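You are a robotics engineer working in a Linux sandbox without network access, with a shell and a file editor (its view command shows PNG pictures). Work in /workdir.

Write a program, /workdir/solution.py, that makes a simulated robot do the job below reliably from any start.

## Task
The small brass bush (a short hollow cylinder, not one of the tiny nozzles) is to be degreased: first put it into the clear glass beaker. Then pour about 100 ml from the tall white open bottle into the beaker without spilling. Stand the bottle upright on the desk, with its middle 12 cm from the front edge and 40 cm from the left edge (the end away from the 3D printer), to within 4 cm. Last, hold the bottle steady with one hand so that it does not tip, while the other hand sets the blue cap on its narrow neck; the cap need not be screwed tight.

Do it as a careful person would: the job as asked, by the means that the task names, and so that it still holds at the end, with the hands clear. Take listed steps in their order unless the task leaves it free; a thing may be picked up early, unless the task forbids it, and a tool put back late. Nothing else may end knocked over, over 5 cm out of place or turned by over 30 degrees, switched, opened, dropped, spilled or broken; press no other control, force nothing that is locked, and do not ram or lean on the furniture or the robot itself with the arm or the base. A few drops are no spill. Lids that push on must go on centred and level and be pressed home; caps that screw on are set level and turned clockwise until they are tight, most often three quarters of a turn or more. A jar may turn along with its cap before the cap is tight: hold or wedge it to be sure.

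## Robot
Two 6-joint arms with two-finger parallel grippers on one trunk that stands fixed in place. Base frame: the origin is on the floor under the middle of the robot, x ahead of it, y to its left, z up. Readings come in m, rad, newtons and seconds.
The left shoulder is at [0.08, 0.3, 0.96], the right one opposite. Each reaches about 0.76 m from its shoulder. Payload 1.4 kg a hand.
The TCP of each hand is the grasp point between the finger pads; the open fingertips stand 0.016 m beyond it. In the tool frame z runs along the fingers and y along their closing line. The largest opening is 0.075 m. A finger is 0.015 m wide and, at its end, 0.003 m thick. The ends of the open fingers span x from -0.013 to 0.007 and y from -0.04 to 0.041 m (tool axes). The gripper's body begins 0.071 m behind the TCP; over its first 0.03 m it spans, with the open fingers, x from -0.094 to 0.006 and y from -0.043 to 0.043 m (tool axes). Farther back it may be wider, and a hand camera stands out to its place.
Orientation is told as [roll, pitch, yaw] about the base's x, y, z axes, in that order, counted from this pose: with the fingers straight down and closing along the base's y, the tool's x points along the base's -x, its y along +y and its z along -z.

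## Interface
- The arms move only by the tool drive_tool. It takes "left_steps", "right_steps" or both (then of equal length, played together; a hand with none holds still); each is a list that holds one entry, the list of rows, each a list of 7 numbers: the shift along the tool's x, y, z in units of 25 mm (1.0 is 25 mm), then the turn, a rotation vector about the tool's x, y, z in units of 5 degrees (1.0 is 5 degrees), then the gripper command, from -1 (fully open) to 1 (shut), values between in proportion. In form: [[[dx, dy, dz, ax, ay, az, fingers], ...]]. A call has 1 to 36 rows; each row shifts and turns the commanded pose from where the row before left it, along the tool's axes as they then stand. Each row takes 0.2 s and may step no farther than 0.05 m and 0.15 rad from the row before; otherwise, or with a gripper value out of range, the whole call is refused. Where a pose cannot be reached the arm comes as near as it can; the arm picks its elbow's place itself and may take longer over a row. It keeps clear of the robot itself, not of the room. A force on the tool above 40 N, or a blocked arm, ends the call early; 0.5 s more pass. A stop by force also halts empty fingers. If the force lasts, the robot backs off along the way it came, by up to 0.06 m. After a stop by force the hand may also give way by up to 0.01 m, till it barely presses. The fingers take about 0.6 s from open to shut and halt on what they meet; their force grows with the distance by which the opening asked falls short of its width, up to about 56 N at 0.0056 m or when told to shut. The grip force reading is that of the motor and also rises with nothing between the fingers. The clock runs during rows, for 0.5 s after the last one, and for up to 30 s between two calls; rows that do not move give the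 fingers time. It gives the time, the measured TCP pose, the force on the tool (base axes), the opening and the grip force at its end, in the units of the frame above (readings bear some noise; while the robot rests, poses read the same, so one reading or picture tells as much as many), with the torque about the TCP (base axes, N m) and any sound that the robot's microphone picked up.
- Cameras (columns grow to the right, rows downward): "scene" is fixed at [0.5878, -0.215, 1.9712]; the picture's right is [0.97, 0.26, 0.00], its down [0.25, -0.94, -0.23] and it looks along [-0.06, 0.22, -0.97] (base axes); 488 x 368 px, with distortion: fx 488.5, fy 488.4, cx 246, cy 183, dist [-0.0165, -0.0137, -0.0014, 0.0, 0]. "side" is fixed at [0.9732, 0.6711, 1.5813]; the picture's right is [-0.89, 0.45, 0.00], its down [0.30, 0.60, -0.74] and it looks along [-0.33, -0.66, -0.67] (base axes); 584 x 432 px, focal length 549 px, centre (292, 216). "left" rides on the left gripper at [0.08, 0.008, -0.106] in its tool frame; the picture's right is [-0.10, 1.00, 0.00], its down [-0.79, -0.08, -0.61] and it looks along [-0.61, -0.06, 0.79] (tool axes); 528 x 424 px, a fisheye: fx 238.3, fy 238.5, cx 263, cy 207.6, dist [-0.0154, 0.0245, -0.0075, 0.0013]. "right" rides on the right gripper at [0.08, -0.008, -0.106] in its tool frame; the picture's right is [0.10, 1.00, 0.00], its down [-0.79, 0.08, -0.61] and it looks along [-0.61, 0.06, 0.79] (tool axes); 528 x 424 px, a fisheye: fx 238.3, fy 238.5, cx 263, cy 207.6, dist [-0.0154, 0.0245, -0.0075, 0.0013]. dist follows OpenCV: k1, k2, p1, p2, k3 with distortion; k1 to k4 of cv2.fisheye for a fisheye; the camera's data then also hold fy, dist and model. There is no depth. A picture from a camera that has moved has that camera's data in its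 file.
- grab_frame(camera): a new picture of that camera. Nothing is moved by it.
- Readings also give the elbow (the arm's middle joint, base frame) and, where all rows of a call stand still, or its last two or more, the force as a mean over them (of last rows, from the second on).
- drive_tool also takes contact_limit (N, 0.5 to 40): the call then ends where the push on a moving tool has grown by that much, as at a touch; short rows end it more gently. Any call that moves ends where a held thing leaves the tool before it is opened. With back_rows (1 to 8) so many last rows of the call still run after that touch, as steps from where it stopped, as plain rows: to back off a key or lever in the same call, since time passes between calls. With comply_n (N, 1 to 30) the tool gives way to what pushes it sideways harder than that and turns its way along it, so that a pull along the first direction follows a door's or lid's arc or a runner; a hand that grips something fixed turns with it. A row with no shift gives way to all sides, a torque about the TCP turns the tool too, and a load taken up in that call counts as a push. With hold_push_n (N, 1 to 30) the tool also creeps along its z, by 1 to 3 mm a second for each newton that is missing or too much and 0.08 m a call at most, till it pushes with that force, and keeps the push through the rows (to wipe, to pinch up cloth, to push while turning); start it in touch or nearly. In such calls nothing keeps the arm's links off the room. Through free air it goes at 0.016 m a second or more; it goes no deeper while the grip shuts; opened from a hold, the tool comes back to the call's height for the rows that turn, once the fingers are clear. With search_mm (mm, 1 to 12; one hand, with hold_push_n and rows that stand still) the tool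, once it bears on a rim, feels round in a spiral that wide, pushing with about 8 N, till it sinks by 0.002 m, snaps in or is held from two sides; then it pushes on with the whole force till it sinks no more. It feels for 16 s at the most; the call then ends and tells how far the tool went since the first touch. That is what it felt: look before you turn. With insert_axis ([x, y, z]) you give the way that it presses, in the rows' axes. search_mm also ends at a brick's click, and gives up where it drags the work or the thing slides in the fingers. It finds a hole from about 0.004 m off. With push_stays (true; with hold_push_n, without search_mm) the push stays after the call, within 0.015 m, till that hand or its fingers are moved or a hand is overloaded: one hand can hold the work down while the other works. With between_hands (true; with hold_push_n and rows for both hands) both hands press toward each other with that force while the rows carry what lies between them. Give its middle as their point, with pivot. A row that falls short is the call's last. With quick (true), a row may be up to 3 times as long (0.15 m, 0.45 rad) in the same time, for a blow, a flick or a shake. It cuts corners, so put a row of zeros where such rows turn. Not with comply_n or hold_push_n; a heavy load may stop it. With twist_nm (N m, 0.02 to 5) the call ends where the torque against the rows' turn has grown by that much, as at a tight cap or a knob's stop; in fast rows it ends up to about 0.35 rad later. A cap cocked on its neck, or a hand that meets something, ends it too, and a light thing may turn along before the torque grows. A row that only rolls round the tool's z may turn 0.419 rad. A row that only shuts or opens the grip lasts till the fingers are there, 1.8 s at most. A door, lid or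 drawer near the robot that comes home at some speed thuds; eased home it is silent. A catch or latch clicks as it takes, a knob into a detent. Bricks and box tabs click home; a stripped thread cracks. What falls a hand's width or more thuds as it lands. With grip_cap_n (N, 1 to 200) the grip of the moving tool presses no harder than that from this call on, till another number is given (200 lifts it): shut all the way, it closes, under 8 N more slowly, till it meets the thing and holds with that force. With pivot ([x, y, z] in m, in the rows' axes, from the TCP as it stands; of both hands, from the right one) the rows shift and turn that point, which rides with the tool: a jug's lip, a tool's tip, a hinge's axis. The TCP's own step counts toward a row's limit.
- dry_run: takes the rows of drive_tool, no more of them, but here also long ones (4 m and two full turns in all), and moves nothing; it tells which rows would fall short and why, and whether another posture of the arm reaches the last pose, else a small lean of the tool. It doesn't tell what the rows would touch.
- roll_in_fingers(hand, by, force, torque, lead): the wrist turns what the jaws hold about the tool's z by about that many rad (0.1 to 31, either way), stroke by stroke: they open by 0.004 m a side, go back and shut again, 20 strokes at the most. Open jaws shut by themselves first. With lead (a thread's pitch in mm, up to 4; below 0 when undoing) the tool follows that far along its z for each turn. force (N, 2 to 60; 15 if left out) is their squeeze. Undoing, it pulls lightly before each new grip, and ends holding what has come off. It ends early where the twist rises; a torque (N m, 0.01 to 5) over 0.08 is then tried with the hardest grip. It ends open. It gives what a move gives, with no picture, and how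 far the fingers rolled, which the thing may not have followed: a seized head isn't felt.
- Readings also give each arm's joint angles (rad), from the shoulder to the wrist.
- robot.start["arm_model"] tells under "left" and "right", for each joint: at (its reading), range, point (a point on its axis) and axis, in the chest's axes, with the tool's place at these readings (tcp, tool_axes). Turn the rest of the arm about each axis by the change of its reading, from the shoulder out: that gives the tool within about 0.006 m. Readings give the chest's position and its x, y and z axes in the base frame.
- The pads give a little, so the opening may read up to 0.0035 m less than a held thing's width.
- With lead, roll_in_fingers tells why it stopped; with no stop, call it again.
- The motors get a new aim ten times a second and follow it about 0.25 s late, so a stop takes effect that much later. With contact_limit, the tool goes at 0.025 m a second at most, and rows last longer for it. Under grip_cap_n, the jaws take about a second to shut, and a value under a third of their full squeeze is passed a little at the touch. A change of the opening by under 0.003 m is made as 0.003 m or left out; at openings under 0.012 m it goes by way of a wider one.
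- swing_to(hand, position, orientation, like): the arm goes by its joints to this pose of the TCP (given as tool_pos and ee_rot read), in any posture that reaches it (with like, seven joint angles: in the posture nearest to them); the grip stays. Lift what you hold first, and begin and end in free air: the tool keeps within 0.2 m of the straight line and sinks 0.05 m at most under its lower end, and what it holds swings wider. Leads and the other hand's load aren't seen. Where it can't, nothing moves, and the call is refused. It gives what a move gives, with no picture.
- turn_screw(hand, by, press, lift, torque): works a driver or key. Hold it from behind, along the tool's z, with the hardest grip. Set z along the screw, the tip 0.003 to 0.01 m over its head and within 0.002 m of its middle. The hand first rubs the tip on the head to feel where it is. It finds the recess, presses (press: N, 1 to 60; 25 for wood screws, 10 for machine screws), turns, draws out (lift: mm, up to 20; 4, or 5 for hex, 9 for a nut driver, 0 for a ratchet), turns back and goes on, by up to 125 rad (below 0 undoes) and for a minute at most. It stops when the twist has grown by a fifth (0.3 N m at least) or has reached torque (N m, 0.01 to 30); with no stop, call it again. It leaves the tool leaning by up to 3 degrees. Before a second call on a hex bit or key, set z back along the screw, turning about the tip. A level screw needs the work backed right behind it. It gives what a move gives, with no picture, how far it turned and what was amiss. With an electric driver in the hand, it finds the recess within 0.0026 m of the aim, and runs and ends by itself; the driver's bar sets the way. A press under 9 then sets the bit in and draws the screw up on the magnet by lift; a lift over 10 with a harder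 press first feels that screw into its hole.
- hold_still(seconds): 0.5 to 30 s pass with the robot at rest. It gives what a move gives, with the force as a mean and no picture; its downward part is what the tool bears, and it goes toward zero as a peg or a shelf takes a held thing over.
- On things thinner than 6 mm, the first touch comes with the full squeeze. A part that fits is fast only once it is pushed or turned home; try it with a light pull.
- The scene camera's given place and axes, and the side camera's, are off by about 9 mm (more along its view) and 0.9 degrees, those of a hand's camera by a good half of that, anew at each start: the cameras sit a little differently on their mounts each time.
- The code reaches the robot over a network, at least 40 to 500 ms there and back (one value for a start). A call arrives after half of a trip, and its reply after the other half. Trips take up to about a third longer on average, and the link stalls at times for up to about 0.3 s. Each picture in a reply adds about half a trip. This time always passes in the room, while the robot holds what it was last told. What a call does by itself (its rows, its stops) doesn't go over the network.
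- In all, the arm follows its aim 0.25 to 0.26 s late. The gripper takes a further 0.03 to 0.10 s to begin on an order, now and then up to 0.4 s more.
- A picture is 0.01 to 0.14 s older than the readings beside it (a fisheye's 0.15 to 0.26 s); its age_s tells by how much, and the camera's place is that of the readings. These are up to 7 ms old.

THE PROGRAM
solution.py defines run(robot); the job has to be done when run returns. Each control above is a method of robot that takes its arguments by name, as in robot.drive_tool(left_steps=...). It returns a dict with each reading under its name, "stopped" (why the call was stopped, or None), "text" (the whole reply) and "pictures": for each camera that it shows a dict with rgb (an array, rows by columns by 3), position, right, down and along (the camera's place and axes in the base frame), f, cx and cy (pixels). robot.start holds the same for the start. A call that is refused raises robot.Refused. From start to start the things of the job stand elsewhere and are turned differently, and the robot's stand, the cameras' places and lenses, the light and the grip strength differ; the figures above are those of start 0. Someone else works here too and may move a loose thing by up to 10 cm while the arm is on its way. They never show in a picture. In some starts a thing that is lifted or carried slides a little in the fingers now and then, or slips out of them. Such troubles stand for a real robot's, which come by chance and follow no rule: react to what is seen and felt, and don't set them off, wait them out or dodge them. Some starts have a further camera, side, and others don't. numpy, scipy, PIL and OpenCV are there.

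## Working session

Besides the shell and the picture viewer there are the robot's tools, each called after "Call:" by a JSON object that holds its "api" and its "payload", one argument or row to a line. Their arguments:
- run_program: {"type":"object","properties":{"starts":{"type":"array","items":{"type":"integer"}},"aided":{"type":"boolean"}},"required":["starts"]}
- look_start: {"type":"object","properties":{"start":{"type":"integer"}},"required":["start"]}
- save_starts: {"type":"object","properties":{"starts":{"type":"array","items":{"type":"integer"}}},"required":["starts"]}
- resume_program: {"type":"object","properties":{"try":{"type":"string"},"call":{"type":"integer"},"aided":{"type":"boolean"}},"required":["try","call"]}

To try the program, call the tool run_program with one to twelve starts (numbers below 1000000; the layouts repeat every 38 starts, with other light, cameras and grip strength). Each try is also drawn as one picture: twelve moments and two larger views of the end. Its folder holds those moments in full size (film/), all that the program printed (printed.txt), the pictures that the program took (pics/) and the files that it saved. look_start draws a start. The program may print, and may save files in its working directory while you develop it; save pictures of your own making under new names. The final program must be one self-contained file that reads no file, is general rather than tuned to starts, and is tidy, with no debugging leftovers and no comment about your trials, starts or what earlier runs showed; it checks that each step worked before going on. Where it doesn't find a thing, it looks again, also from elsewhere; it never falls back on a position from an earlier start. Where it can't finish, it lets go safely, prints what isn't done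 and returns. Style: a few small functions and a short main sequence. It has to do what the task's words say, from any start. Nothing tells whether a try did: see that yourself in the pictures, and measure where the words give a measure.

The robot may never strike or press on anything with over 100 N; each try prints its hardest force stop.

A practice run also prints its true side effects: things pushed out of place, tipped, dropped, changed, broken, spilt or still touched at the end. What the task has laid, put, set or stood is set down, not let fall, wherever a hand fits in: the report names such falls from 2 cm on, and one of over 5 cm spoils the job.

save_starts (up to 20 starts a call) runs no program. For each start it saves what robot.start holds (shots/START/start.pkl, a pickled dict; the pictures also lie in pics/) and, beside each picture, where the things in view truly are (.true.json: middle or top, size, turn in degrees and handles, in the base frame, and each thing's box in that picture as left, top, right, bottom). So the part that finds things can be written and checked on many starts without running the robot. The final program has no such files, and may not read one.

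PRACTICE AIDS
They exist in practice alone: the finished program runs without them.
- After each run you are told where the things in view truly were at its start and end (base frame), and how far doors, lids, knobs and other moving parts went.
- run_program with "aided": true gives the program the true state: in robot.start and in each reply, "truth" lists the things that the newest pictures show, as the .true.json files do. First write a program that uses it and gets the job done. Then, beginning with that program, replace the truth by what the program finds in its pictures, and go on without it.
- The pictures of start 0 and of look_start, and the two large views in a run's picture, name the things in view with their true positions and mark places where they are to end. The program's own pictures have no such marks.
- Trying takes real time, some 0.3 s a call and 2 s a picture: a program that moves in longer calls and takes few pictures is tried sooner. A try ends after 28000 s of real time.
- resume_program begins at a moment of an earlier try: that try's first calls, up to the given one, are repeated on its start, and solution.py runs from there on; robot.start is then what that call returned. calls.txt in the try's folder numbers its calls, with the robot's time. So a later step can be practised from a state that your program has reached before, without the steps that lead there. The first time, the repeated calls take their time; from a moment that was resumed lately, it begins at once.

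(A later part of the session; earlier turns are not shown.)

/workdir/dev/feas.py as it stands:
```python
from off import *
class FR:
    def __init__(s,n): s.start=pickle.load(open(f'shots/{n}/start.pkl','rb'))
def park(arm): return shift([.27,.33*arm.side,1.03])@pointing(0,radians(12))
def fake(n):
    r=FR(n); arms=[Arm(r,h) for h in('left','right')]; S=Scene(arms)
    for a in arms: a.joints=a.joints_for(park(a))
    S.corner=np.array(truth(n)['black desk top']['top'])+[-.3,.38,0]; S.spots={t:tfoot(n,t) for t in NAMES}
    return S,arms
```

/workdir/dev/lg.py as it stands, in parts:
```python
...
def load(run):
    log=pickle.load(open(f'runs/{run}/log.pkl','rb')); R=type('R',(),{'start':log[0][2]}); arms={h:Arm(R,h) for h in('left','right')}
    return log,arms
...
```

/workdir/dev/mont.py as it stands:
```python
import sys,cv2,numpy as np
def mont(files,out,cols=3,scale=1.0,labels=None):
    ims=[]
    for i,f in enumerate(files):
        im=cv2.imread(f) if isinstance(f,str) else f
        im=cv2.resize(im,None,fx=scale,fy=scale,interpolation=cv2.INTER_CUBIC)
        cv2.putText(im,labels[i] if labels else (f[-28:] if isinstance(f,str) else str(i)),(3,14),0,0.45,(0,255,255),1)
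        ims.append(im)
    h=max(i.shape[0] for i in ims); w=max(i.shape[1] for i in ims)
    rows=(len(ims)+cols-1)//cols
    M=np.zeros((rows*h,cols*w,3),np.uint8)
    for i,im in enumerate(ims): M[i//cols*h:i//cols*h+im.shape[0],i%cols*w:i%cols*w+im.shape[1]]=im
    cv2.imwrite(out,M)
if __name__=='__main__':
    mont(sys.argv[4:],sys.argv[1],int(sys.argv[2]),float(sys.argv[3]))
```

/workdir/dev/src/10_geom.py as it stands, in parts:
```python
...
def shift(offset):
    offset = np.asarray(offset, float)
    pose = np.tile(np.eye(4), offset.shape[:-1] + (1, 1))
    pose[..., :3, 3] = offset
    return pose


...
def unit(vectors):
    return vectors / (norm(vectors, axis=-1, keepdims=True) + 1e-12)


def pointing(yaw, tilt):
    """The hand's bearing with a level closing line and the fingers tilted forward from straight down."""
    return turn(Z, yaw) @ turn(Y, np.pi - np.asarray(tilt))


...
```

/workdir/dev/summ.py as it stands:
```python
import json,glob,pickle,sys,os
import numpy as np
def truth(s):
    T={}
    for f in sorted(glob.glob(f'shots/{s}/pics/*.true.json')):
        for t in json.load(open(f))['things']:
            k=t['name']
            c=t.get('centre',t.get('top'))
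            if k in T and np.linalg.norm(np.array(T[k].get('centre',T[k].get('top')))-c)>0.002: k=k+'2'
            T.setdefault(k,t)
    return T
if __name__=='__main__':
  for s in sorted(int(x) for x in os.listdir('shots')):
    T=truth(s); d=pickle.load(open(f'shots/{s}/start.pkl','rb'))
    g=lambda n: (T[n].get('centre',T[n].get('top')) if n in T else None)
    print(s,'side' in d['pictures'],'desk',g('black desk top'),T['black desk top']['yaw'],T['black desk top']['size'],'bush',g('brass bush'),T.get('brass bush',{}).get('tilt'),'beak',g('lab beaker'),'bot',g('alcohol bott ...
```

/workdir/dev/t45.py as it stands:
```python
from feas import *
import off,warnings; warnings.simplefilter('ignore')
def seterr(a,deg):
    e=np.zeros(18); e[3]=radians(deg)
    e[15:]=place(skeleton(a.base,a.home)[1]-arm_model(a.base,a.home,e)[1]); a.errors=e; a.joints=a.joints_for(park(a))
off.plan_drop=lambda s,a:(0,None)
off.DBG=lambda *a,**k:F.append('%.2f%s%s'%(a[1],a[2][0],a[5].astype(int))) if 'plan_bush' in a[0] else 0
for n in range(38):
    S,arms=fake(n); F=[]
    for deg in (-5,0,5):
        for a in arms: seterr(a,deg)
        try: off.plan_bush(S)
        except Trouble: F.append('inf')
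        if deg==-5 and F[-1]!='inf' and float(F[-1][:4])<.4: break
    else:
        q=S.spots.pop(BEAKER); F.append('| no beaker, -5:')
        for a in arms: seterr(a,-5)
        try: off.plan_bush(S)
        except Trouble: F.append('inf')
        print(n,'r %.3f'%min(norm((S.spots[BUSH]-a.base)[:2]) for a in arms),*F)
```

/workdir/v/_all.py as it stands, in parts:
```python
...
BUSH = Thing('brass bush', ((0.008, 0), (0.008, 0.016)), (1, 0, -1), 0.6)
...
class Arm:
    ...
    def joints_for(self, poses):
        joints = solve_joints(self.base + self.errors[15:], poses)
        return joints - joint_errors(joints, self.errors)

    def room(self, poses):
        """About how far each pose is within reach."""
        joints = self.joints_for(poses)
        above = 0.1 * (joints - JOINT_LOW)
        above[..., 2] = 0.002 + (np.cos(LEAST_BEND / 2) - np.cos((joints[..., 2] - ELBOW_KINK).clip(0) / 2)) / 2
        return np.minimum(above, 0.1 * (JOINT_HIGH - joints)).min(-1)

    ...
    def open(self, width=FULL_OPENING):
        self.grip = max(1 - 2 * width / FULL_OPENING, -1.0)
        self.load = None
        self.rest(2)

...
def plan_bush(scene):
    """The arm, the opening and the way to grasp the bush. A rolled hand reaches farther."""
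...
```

```bash
cd /workdir/dev && time python3 t45.py; python3 t25.py $(cd ../runs; ls -d 021* 022* 023* 024*) 2>&1 | cut -c1-170
```

```text
0 r 0.710 1.34l[-22  64  40] 0.42l[-22  58  30] 0.18l[-2 52  0] | no beaker, -5: 1.34l[-22  64  40]
2 r 0.695 0.43l[-33  60  30] 0.17l[-23  54   0] 0.05l[-23  50   0] | no beaker, -5: 0.43l[-33  60  30]
5 r 0.643 0.87r[52 54 20] 0.51r[62 54 20] 0.22r[72 52  0] | no beaker, -5: 0.79l[-21  58 -30]
6 r 0.686 0.43l[ -6  56 -30] 0.12l[-16  52   0] 0.05l[-16  48   0] | no beaker, -5: 0.43l[ -6  56 -30]
8 r 0.689 0.49r[18 56  0] 0.11r[18 52  0] 0.04r[18 48  0] | no beaker, -5: 0.49r[18 56  0]
9 r 0.692 0.78l[-30  58  20] 0.25l[-30  54   0] 0.16l[-40  50   0] | no beaker, -5: 0.43l[-20  60  30]
10 r 0.656 0.52r[29 56 20] 0.21r[39 54 20] 0.19r[59 54  0] | no beaker, -5: 0.06l[-24  50   0]
13 r 0.723 2.37l[-30  64  40] 0.71l[-30  60  30] 0.26l[-30  56  20] | no beaker, -5: 2.37l[-30  64  40]
15 r 0.701 0.68l[-16  60  30] 0.22l[-16  56  20] 0.09l[-16  50   0] | no beaker, -5: 0.68l[-16  60  30]
16 r 0.710 1.62r[ 2 60 40] 0.53r[22 56  0] 0.16r[12 52  0] | no beaker, -5: 1.62r[ 2 60 40]
17 r 0.712 1.45l[-16  64  40] 0.44l[-16  60  30] 0.13l[-6 52  0] | no beaker, -5: 1.45l[-16  64  40]
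25 r 0.721 inf 0.63l[-20  60  30] 0.22l[-10  54   0] | no beaker, -5: 2.19l[-20  64  40]
30 r 0.719 1.97l[-25  64  40] 0.65l[-15  60  30] 0.17l[-15  54   0] | no beaker, -5: 1.97l[-25  64  40]
32 r 0.701 0.83l[-35  60  30] 0.24l[-15  54   0] 0.07l[-15  50   0] | no beaker, -5: 0.83l[-35  60  30]
33 r 0.700 0.61l[-24  60  30] 0.20l[-14  54   0] 0.06l[-14  50   0] | no beaker, -5: 0.61l[-24  60  30]
34 r 0.712 1.42l[-24  64  40] 0.44l[-24  60  30] 0.18l[-24  54  20] | no beaker, -5: 1.42l[-24  64  40]
35 r 0.693 2.09l[-2 64 40] 0.72l[-2 58 30] 0.45r[18 56 30] | no beaker, -5: 0.43l[-32  60  30]
37 r 0.703 0.72l[-31  60  30] 0.26l[-31  56  20] 0.10l[-21  50   0] | no beaker, -5: 0.72l[-31  60  30]
021 118 54 l [-23.0  46.0   0.0] elb 50 bush f,l [  0.3   1.1] low,cam z [  2.3  18.7] w 14.9 moved f,l,z [ -0.1  -2.2   0.0] 1
021 119 64 r [ 62.0  52.0  20.0] elb 42 bush f,l [ -4.7  -0.6] low,cam z [ -0.9   5.9] w 14.9 moved f,l,z [ -0.3  -3.6   2.0] 14
021 122 65 r [ 18.0  48.0   0.0] elb 50 bush f,l [  1.5  -1.8] low,cam z [ -1.9   9.3] w 15.4 moved f,l,z [  0.3   0.9   0.0] 0
021 126 58 l [-11.0  45.0  -0.0] elb 56 bush f,l [  4.9  -3.4] low,cam z [ -1.5  15.7] w 15.0 moved f,l,z [  1.2  -0.8   0.0] 0
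021 131 57 l [-16.0  61.0  30.0] elb 47 bush f,l [ -9.9   0.4] low,cam z [  1.1   0.7] w 16.2 moved f,l,z [  1.0   0.3   1.0] 7
021 131 92 l [ -7.0  50.0   0.0] elb 43 bush f,l [ -6.5  -0.9] low,cam z [  1.4   7.0] w 15.1 moved f,l,z [  1.2  -1.9   0.0] 0
021 132 60 l [-38.0  52.0 -20.0] elb 47 bush f,l [ -6.8   1.8] low,cam z [  2.0   8.2] w 15.2 moved f,l,z [  0.2   1.4   2.0] 16
021 133 59 l [ -3.0  40.0   0.0] elb 56 bush f,l [  2.2   2.1] low,cam z [  3.1  33.6] w 15.0 moved f,l,z [  0.2  -4.0   0.0] 0
021 134 67 r [ 47.0  45.0   0.0] elb 66 bush f,l [  1.4  -1.3] low,cam z [  0.3  19.1] w 15.2 moved f,l,z [  0.7   0.7   0.0] 2
021 135 66 r [ 19.0  48.0  -0.0] elb 58 bush f,l [ -1.5  -2.6] low,cam z [  0.1  10.7] w 15.1 moved f,l,z [ -0.3   2.2   0.0] 1
021 136 61 l [-87.0  30.0   1.0] elb 53 bush f,l [  5.9  -3.4] low,cam z [  0.3  53.5] w 15.3 moved f,l,z [  0.0   0.0   0.0] 1
021 137 55 l [-19.0  45.0   0.0] elb 56 bush f,l [  3.6   2.2] low,cam z [ -0.7  16.7] w 15.1 moved f,l,z [  0.0  -3.2   0.0] 0
022 138 57 l [-24.0  48.0  -0.0] elb 56 bush f,l [  1.3   0.3] low,cam z [ -0.1  10.0] w 15.2 moved f,l,z [  0.8  -1.8   0.0] 0
022 139 58 l [-20.0  61.0  30.0] elb 45 bush f,l [ -8.7  -2.0] low,cam z [  1.6   0.3] w 15.6 moved f,l,z [  1.9   0.7   2.0] 13
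022 141 62 l [-45.0  40.0   0.0] elb 57 bush f,l [ -0.2  -0.1] low,cam z [  0.7  30.6] w 15.2 moved f,l,z [  1.4   2.8   0.0] 0
022 142 58 l [-61.0  48.0  -0.0] elb 56 bush f,l [ -1.6   2.5] low,cam z [ -1.0   8.3] w 15.3 moved f,l,z [  0.0   0.0   0.0] 0
022 143 57 l [-53.0  41.0   1.0] elb 66 bush f,l [ -0.7  -3.2] low,cam z [  0.2  28.9] w 15.3 moved f,l,z [  0.0   0.0   0.0] 0
022 145 56 l [-26.0  50.0  -0.0] elb 51 bush f,l [ -2.0   2.6] low,cam z [  1.7   6.5] w 15.0 moved f,l,z [ -0.0  -2.2   0.0] 0
022 146 59 l [-15.0  52.0  -0.0] elb 42 bush f,l [ -2.3  -0.3] low,cam z [  1.6   1.1] w 14.9 moved f,l,z [  0.5  -1.9   0.0] 0
022 147 59 l [-14.0  54.0  -0.0] elb 43 bush f,l [  0.2   1.9] low,cam z [  2.6  -1.3] w 15.1 moved f,l,z [  0.7  -2.9   0.0] 0
022 148 61 l [-35.0  56.0  20.0] elb 44 bush f,l [ -6.4   0.6] low,cam z [ -1.2  -1.1] w 15.1 moved f,l,z [  0.6  -0.8   2.0] 17
022 150 80 l [-15.0  48.0  -0.0] elb 69 bush f,l [  0.9  -1.2] low,cam z [ -0.2  10.1] w 15.2 moved f,l,z [ -0.3   1.0   0.0] 0
022 151 85 l [-31.0  45.0   0.0] elb 60 bush f,l [  0.8   2.8] low,cam z [  0.5  18.5] w 15.1 moved f,l,z [  0.7  -3.1   0.0] 1
022 157 55 r [ 72.0  54.0   0.0] elb 39 bush f,l [ -1.5  -0.0] low,cam z [ -0.7  -4.5] w 15.4 moved f,l,z [  0.9  -2.9   0.0] 1
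023 152 56 l [-32.0  56.0  20.0] elb 42 bush f,l [ -5.2   2.2] low,cam z [ -0.5   0.7] w 15.1 moved f,l,z [  0.5  -0.8   2.0] 19
023 153 70 l [-14.0  40.0   0.0] elb 66 bush f,l [  5.7   0.6] low,cam z [ -0.1  30.4] w 15.0 moved f,l,z [ -0.2  -3.2   0.0] 0
023 154 62 l [-23.0  52.0  -0.0] elb 44 bush f,l [ -2.1   0.9] low,cam z [  0.8   2.0] w 15.1 moved f,l,z [ -0.1  -2.2   0.0] 0
023 155 62 l [-19.0  48.0  -0.0] elb 55 bush f,l [  2.5   0.0] low,cam z [ -0.8   9.7] w 15.4 moved f,l,z [  0.7  -1.9   0.0] 0
023 158 61 l [-16.0  53.0   0.0] elb 44 bush f,l [ -6.0   0.1] low,cam z [  3.5   2.4] w 15.0 moved f,l,z [  0.3  -1.0   0.0] 0
023 159 64 l [-24.0  45.0  -0.0] elb 53 bush f,l [ -0.8  -0.2] low,cam z [  1.0  18.6] w 15.0 moved f,l,z [  0.8  -1.8   0.0] 0
023 161 59 l [-30.0  58.0  20.0] elb 37 bush f,l [ -3.6  -1.0] low,cam z [  0.3  -2.5] w 15.5 moved f,l,z [ -0.4  -1.4   2.0] 18
023 163 66 l [-20.0  40.0  -0.0] elb 66 bush f,l [  3.7  -0.8] low,cam z [ -0.8  28.7] w 15.2 moved f,l,z [ -0.3  -2.2   0.0] 0
023 165 86 l [-19.0  49.0  -0.0] elb 53 bush f,l [ -1.4  -0.1] low,cam z [  0.9   9.8] w 15.2 moved f,l,z [  1.0  -2.8   0.0] 0
023 166 55 l [-82.0  53.0  20.0] elb 84 bush f,l [ -4.6  -1.7] low,cam z [  2.9  12.5] w 15.1 moved f,l,z [  0.0   0.0   3.0] 16
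023 168 62 l [-37.0  60.0  30.0] elb 31 bush f,l [ -3.0  -1.8] low,cam z [  2.7   2.8] w 14.9 moved f,l,z [  2.8  -0.4   3.0] 25
023 178 58 l [-15.0  51.0  -0.0] elb 42 bush f,l [ -2.4   1.8] low,cam z [  1.4   4.9] w 15.0 moved f,l,z [ -0.2  -3.2   0.0] 0
024 129 89 l [  4.0  50.0  -0.0] elb 51 bush f,l [  2.2   3.8] low,cam z [  1.7   6.8] w 15.0 moved f,l,z [ -0.2  -3.0   0.0] 90
024 177 79 l [-26.0  61.0 -40.0] elb 40 bush f,l [-10.2   0.5] low,cam z [  2.8   2.3] w 0.0 moved f,l,z [ -6.4  -7.5   0.0] 0
024 177 106 l [-25.0  61.0 -40.0] elb 45 bush f,l [-14.2   2.8] low,cam z [  3.3   2.9] w 0.2 moved f,l,z [ -3.4  -9.3   0.0] 0
024 182 89 l [-15.0  52.0   0.0] elb 41 bush f,l [ -1.1  -0.2] low,cam z [  1.8   1.6] w 15.0 moved f,l,z [  1.5  -1.7   0.0] 90
024 206 88 l [-27.0  52.0   0.0] elb 32 bush f,l [ 19.6   1.1] low,cam z [  1.3   1.8] w 0.0 moved f,l,z [  0.0   0.0   0.0] 90
024 206 118 l [-37.0  61.0  30.0] elb 33 bush f,l [-12.4   5.1] low,cam z [  2.3   0.6] w 0.0 moved f,l,z [ -1.0  -2.0   0.0] 90
024 206 146 l [-37.0  65.0  40.0] elb 40 bush f,l [-19.0   6.0] low,cam z [  1.6   1.2] w 0.0 moved f,l,z [  0.6  -0.8   0.0] 90
024 206 194 l [-35.0  60.0  30.0] elb 37 bush f,l [-11.9   7.3] low,cam z [  2.2   2.4] w 0.0 moved f,l,z [ -1.1  -2.0   0.0] 90
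024 206 226 l [-35.0  60.0  30.0] elb 36 bush f,l [-12.4   4.2] low,cam z [  2.1   2.6] w 0.0 moved f,l,z [ -5.0   8.7   0.0] 90
real	1m13.865s
user	1m13.485s
sys	0m0.512s
```

```bash
cd /workdir/dev && cat lg.py && cat > t46.py <<'E'
# reach offset of each arm from its fitted errors
from lg import *
import glob,pickle
out=[]
for run in sys.argv[1:]:
    log,arms=load(run); E=None
    for n,k,r in log:
        if 'state' in r: E=r['state']['errors']
    if E is None: continue
    for h,e in zip(('left','right'),E):
        a=arms[h]; a.errors=e
        rs=np.arange(.6,.8,.001); P=shift(a.base*[1,1,0]+np.outer(rs,unit(np.array([1,-.3*a.side,0])))+.76*Z)@pointing(-.3*a.side,radians(55))
        out.append((run,h,np.degrees(e[3]),rs[a.room(P)>0].max(),e))
pickle.dump(out,open('errs.pkl','wb'))
r=np.array([o[3] for o in out]); d=np.array([o[2] for o in out])
print(np.sort(d).round(0)); print((1e3*np.sort(r)).astype(int)); print(np.polyfit(d,r,1))
E
python3 t46.py $(cd ../runs; ls -d 018* 021* 022* 023* 024*)
```

```text
# python3 dev/lg.py RUN calls a b  |  pics i,j,k [zoom]
from off import *
def load(run):
    log=pickle.load(open(f'runs/{run}/log.pkl','rb')); R=type('R',(),{'start':log[0][2]}); arms={h:Arm(R,h) for h in('left','right')}
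    return log,arms
def views(run,idx=None):
    log,arms=load(run); out=[]; last=log[0][2]; i=0
    for n,k,r in log:
        if n=='grab_frame':
            h=k['camera']
            if h in arms and (idx is None or i in idx):
                import copy; a=copy.copy(arms[h]); st=r['state']; a.errors=st['errors'][h=='right']; a.note(last)
                v=View(a,r['pictures'][h],last[h+'_grip_width']); v.state=st; v.i=i; v.last=last
                o=copy.copy(arms['left' if h=='right' else 'right']); o.errors=st['errors'][h!='right']; o.note(last); v.other=o; out.append(v)
            i+=1
        elif 'left_tool_pos' in r: last=r
    return out
if __name__=='__main__':
    run=sys.argv[1]
    if sys.argv[2]=='calls':
        log,arms=load(run); E=None
        for i,(n,k,r) in enumerate(log):
            if 'state' in r: E=r['state']['errors']
            if int(sys.argv[3])<=i<=int(sys.argv[4]) and n=='drive_tool':
                h='left' if 'left_steps' in k else 'right'; a=arms[h]; a.note(r); a.errors=E[h=='right']; rows=np.array(k[h+'_steps'][0])
                print(i,h[0],'t%.1f'%r['time'],'n%d'%len(rows),'d',rows[:,:3].sum(0)*25,'p',place(a.pose)*1e3,'q',np.degrees(a.joints).round().astype(int),'f',np.array(r[h+'_ft_force']).round().astype(int),'w%.1f'%(a.opening*1e3),'STOP' if r['stopped'] else '')
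    else:
        idx=[int(x) for x in sys.argv[3].split(',')]; z=float(sys.argv[4]) if len(sys.argv)>4 else 1; ims=[]
        for v in views(run,idx):
            by={t.name:t for t in NAMES}; it=[(by[n],shift(p)) for n,p in v.state['spots'].items()]
            im=cv2.resize(draw(v,it,mask=False),None,fx=z/2,fy=z/2,interpolation=cv2.INTER_AREA); cv2.putText(im,str(v.i),(4,16),0,.6,(0,255,255),2); ims.append(im)
        c=min(len(ims),int(1600//ims[0].shape[1])); ims+=[0*ims[0]]*(-len(ims)%c)
        cv2.imwrite('v/a.png',np.vstack([np.hstack(ims[i:i+c]) for i in range(0,len(ims),c)]))
[ -5.0  -5.0  -4.0  -4.0  -4.0  -4.0  -4.0  -4.0  -3.0  -3.0  -3.0  -3.0  -3.0  -3.0  -3.0  -3.0  -2.0  -2.0  -2.0  -2.0  -2.0  -2.0  -2.0  -2.0  -2.0  -2.0  -2.0  -2.0  -2.0  -2.0  -1.0  -1.0  -1.0  -1.0  -1.0  -1.0
  -1.0  -0.0  -0.0  -0.0   0.0   0.0   0.0   0.0   0.0   0.0   0.0   1.0   1.0   1.0   1.0   1.0   1.0   1.0   1.0   1.0   1.0   1.0   1.0   1.0   1.0   1.0   1.0   1.0   1.0   1.0   1.0   2.0   2.0   2.0   2.0   2.0
   2.0   2.0   2.0   2.0   2.0   2.0   2.0   2.0   2.0   3.0   3.0   3.0   4.0   4.0   4.0   4.0   4.0   4.0   4.0   4.0   4.0   5.0   5.0   6.0   6.0   6.0   6.0   6.0]
[677 682 683 684 684 686 688 688 688 691 691 691 691 691 692 692 692 692 692 692 692 693 694 695 695 695 695 696 696 696 697 698 698 699 700 700 701 701 702 703 704 704 704 704 705 705 705 705 705 706 706 706 707 707
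 707 707 707 708 708 708 708 708 708 709 709 709 709 709 710 710 710 710 710 711 711 711 711 711 712 712 712 713 713 713 713 714 714 715 717 718 718 719 719 720 722 722 725 725 725 726]
[  0.0   0.7]
```

```bash
cd /workdir/dev && cat feas.py && cat > t47.py <<'E'
# MC: far layouts x fitted arm errors -> chosen grasp
from feas import *
import off,warnings,pickle,collections; warnings.simplefilter('ignore')
errs=pickle.load(open('errs.pkl','rb')); L=[o[4] for o in errs if o[1]=='left']; R=[o[4] for o in errs if o[1]=='right']
order=np.argsort([o[3] for o in errs if o[1]=='left']); orderR=np.argsort([o[3] for o in errs if o[1]=='right'])
off.plan_drop=lambda s,a:(0,None)
off.DBG=lambda *a,**k:F.append('%.1f%s%d/%d'%(a[1],a[2][0],a[5][1],a[5][2])) if 'plan_bush' in a[0] else 0
for n in map(int,sys.argv[1:]):
    S,arms=fake(n); F=[]
    for k in (1,6,11,16,21):     # each stands for a tenth
        for a,e in zip(arms,(L[order[k]],R[orderR[(k+20)%45 if n!=16 else k]])): a.errors=e; a.joints=a.joints_for(park(a))
        try: off.plan_bush(S)
        except Trouble: F.append('inf')
    print(n,'r %.3f'%min(norm((S.spots[BUSH]-a.base)[:2]) for a in arms),*F,flush=True)
E
(python3 t47.py 0 13 16 17 25 15 > /tmp/a.txt &  python3 t47.py 30 34 35 37 32 33 > /tmp/b.txt; wait); cat /tmp/a.txt /tmp/b.txt
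```

```text
from off import *
class FR:
    def __init__(s,n): s.start=pickle.load(open(f'shots/{n}/start.pkl','rb'))
def park(arm): return shift([.27,.33*arm.side,1.03])@pointing(0,radians(12))
def fake(n):
    r=FR(n); arms=[Arm(r,h) for h in('left','right')]; S=Scene(arms)
    for a in arms: a.joints=a.joints_for(park(a))
    S.corner=np.array(truth(n)['black desk top']['top'])+[-.3,.38,0]; S.spots={t:tfoot(n,t) for t in NAMES}
    return S,arms
0 r 0.710 1.3l64/40 0.7l60/30 0.5l60/30 0.4l60/30 0.4l58/30
13 r 0.723 2.1l64/40 1.5l64/40 1.3l64/40 0.8l60/30 0.7l60/30
16 r 0.710 1.6r60/40 1.2r60/40 1.1r60/40 0.9r58/30 0.5r56/0
17 r 0.712 1.4l64/40 0.7l60/30 0.5l60/30 0.4l60/30 0.4l58/30
25 r 0.721 inf 1.7l62/30 1.1l60/30 0.8l60/30 0.5l60/30
15 r 0.701 0.6l60/30 0.4l60/30 0.4l58/30 0.3l56/20 0.2l56/20
30 r 0.719 1.9l64/40 1.4l62/40 1.1l60/30 0.8l60/30 0.6l60/30
34 r 0.712 1.4l64/40 0.8l60/30 0.5l60/30 0.5l60/30 0.4l58/30
35 r 0.693 1.3r60/40 1.1r58/30 0.9l60/30 0.8l60/30 0.5r58/30
37 r 0.703 0.7l60/30 0.4l60/30 0.4l58/30 0.3l56/20 0.2l56/20
32 r 0.701 0.8l60/30 0.5l60/30 0.4l58/30 0.3l56/-20 0.2l54/0
33 r 0.700 0.5l60/30 0.4l60/30 0.4l56/20 0.3l54/0 0.2l54/0
```

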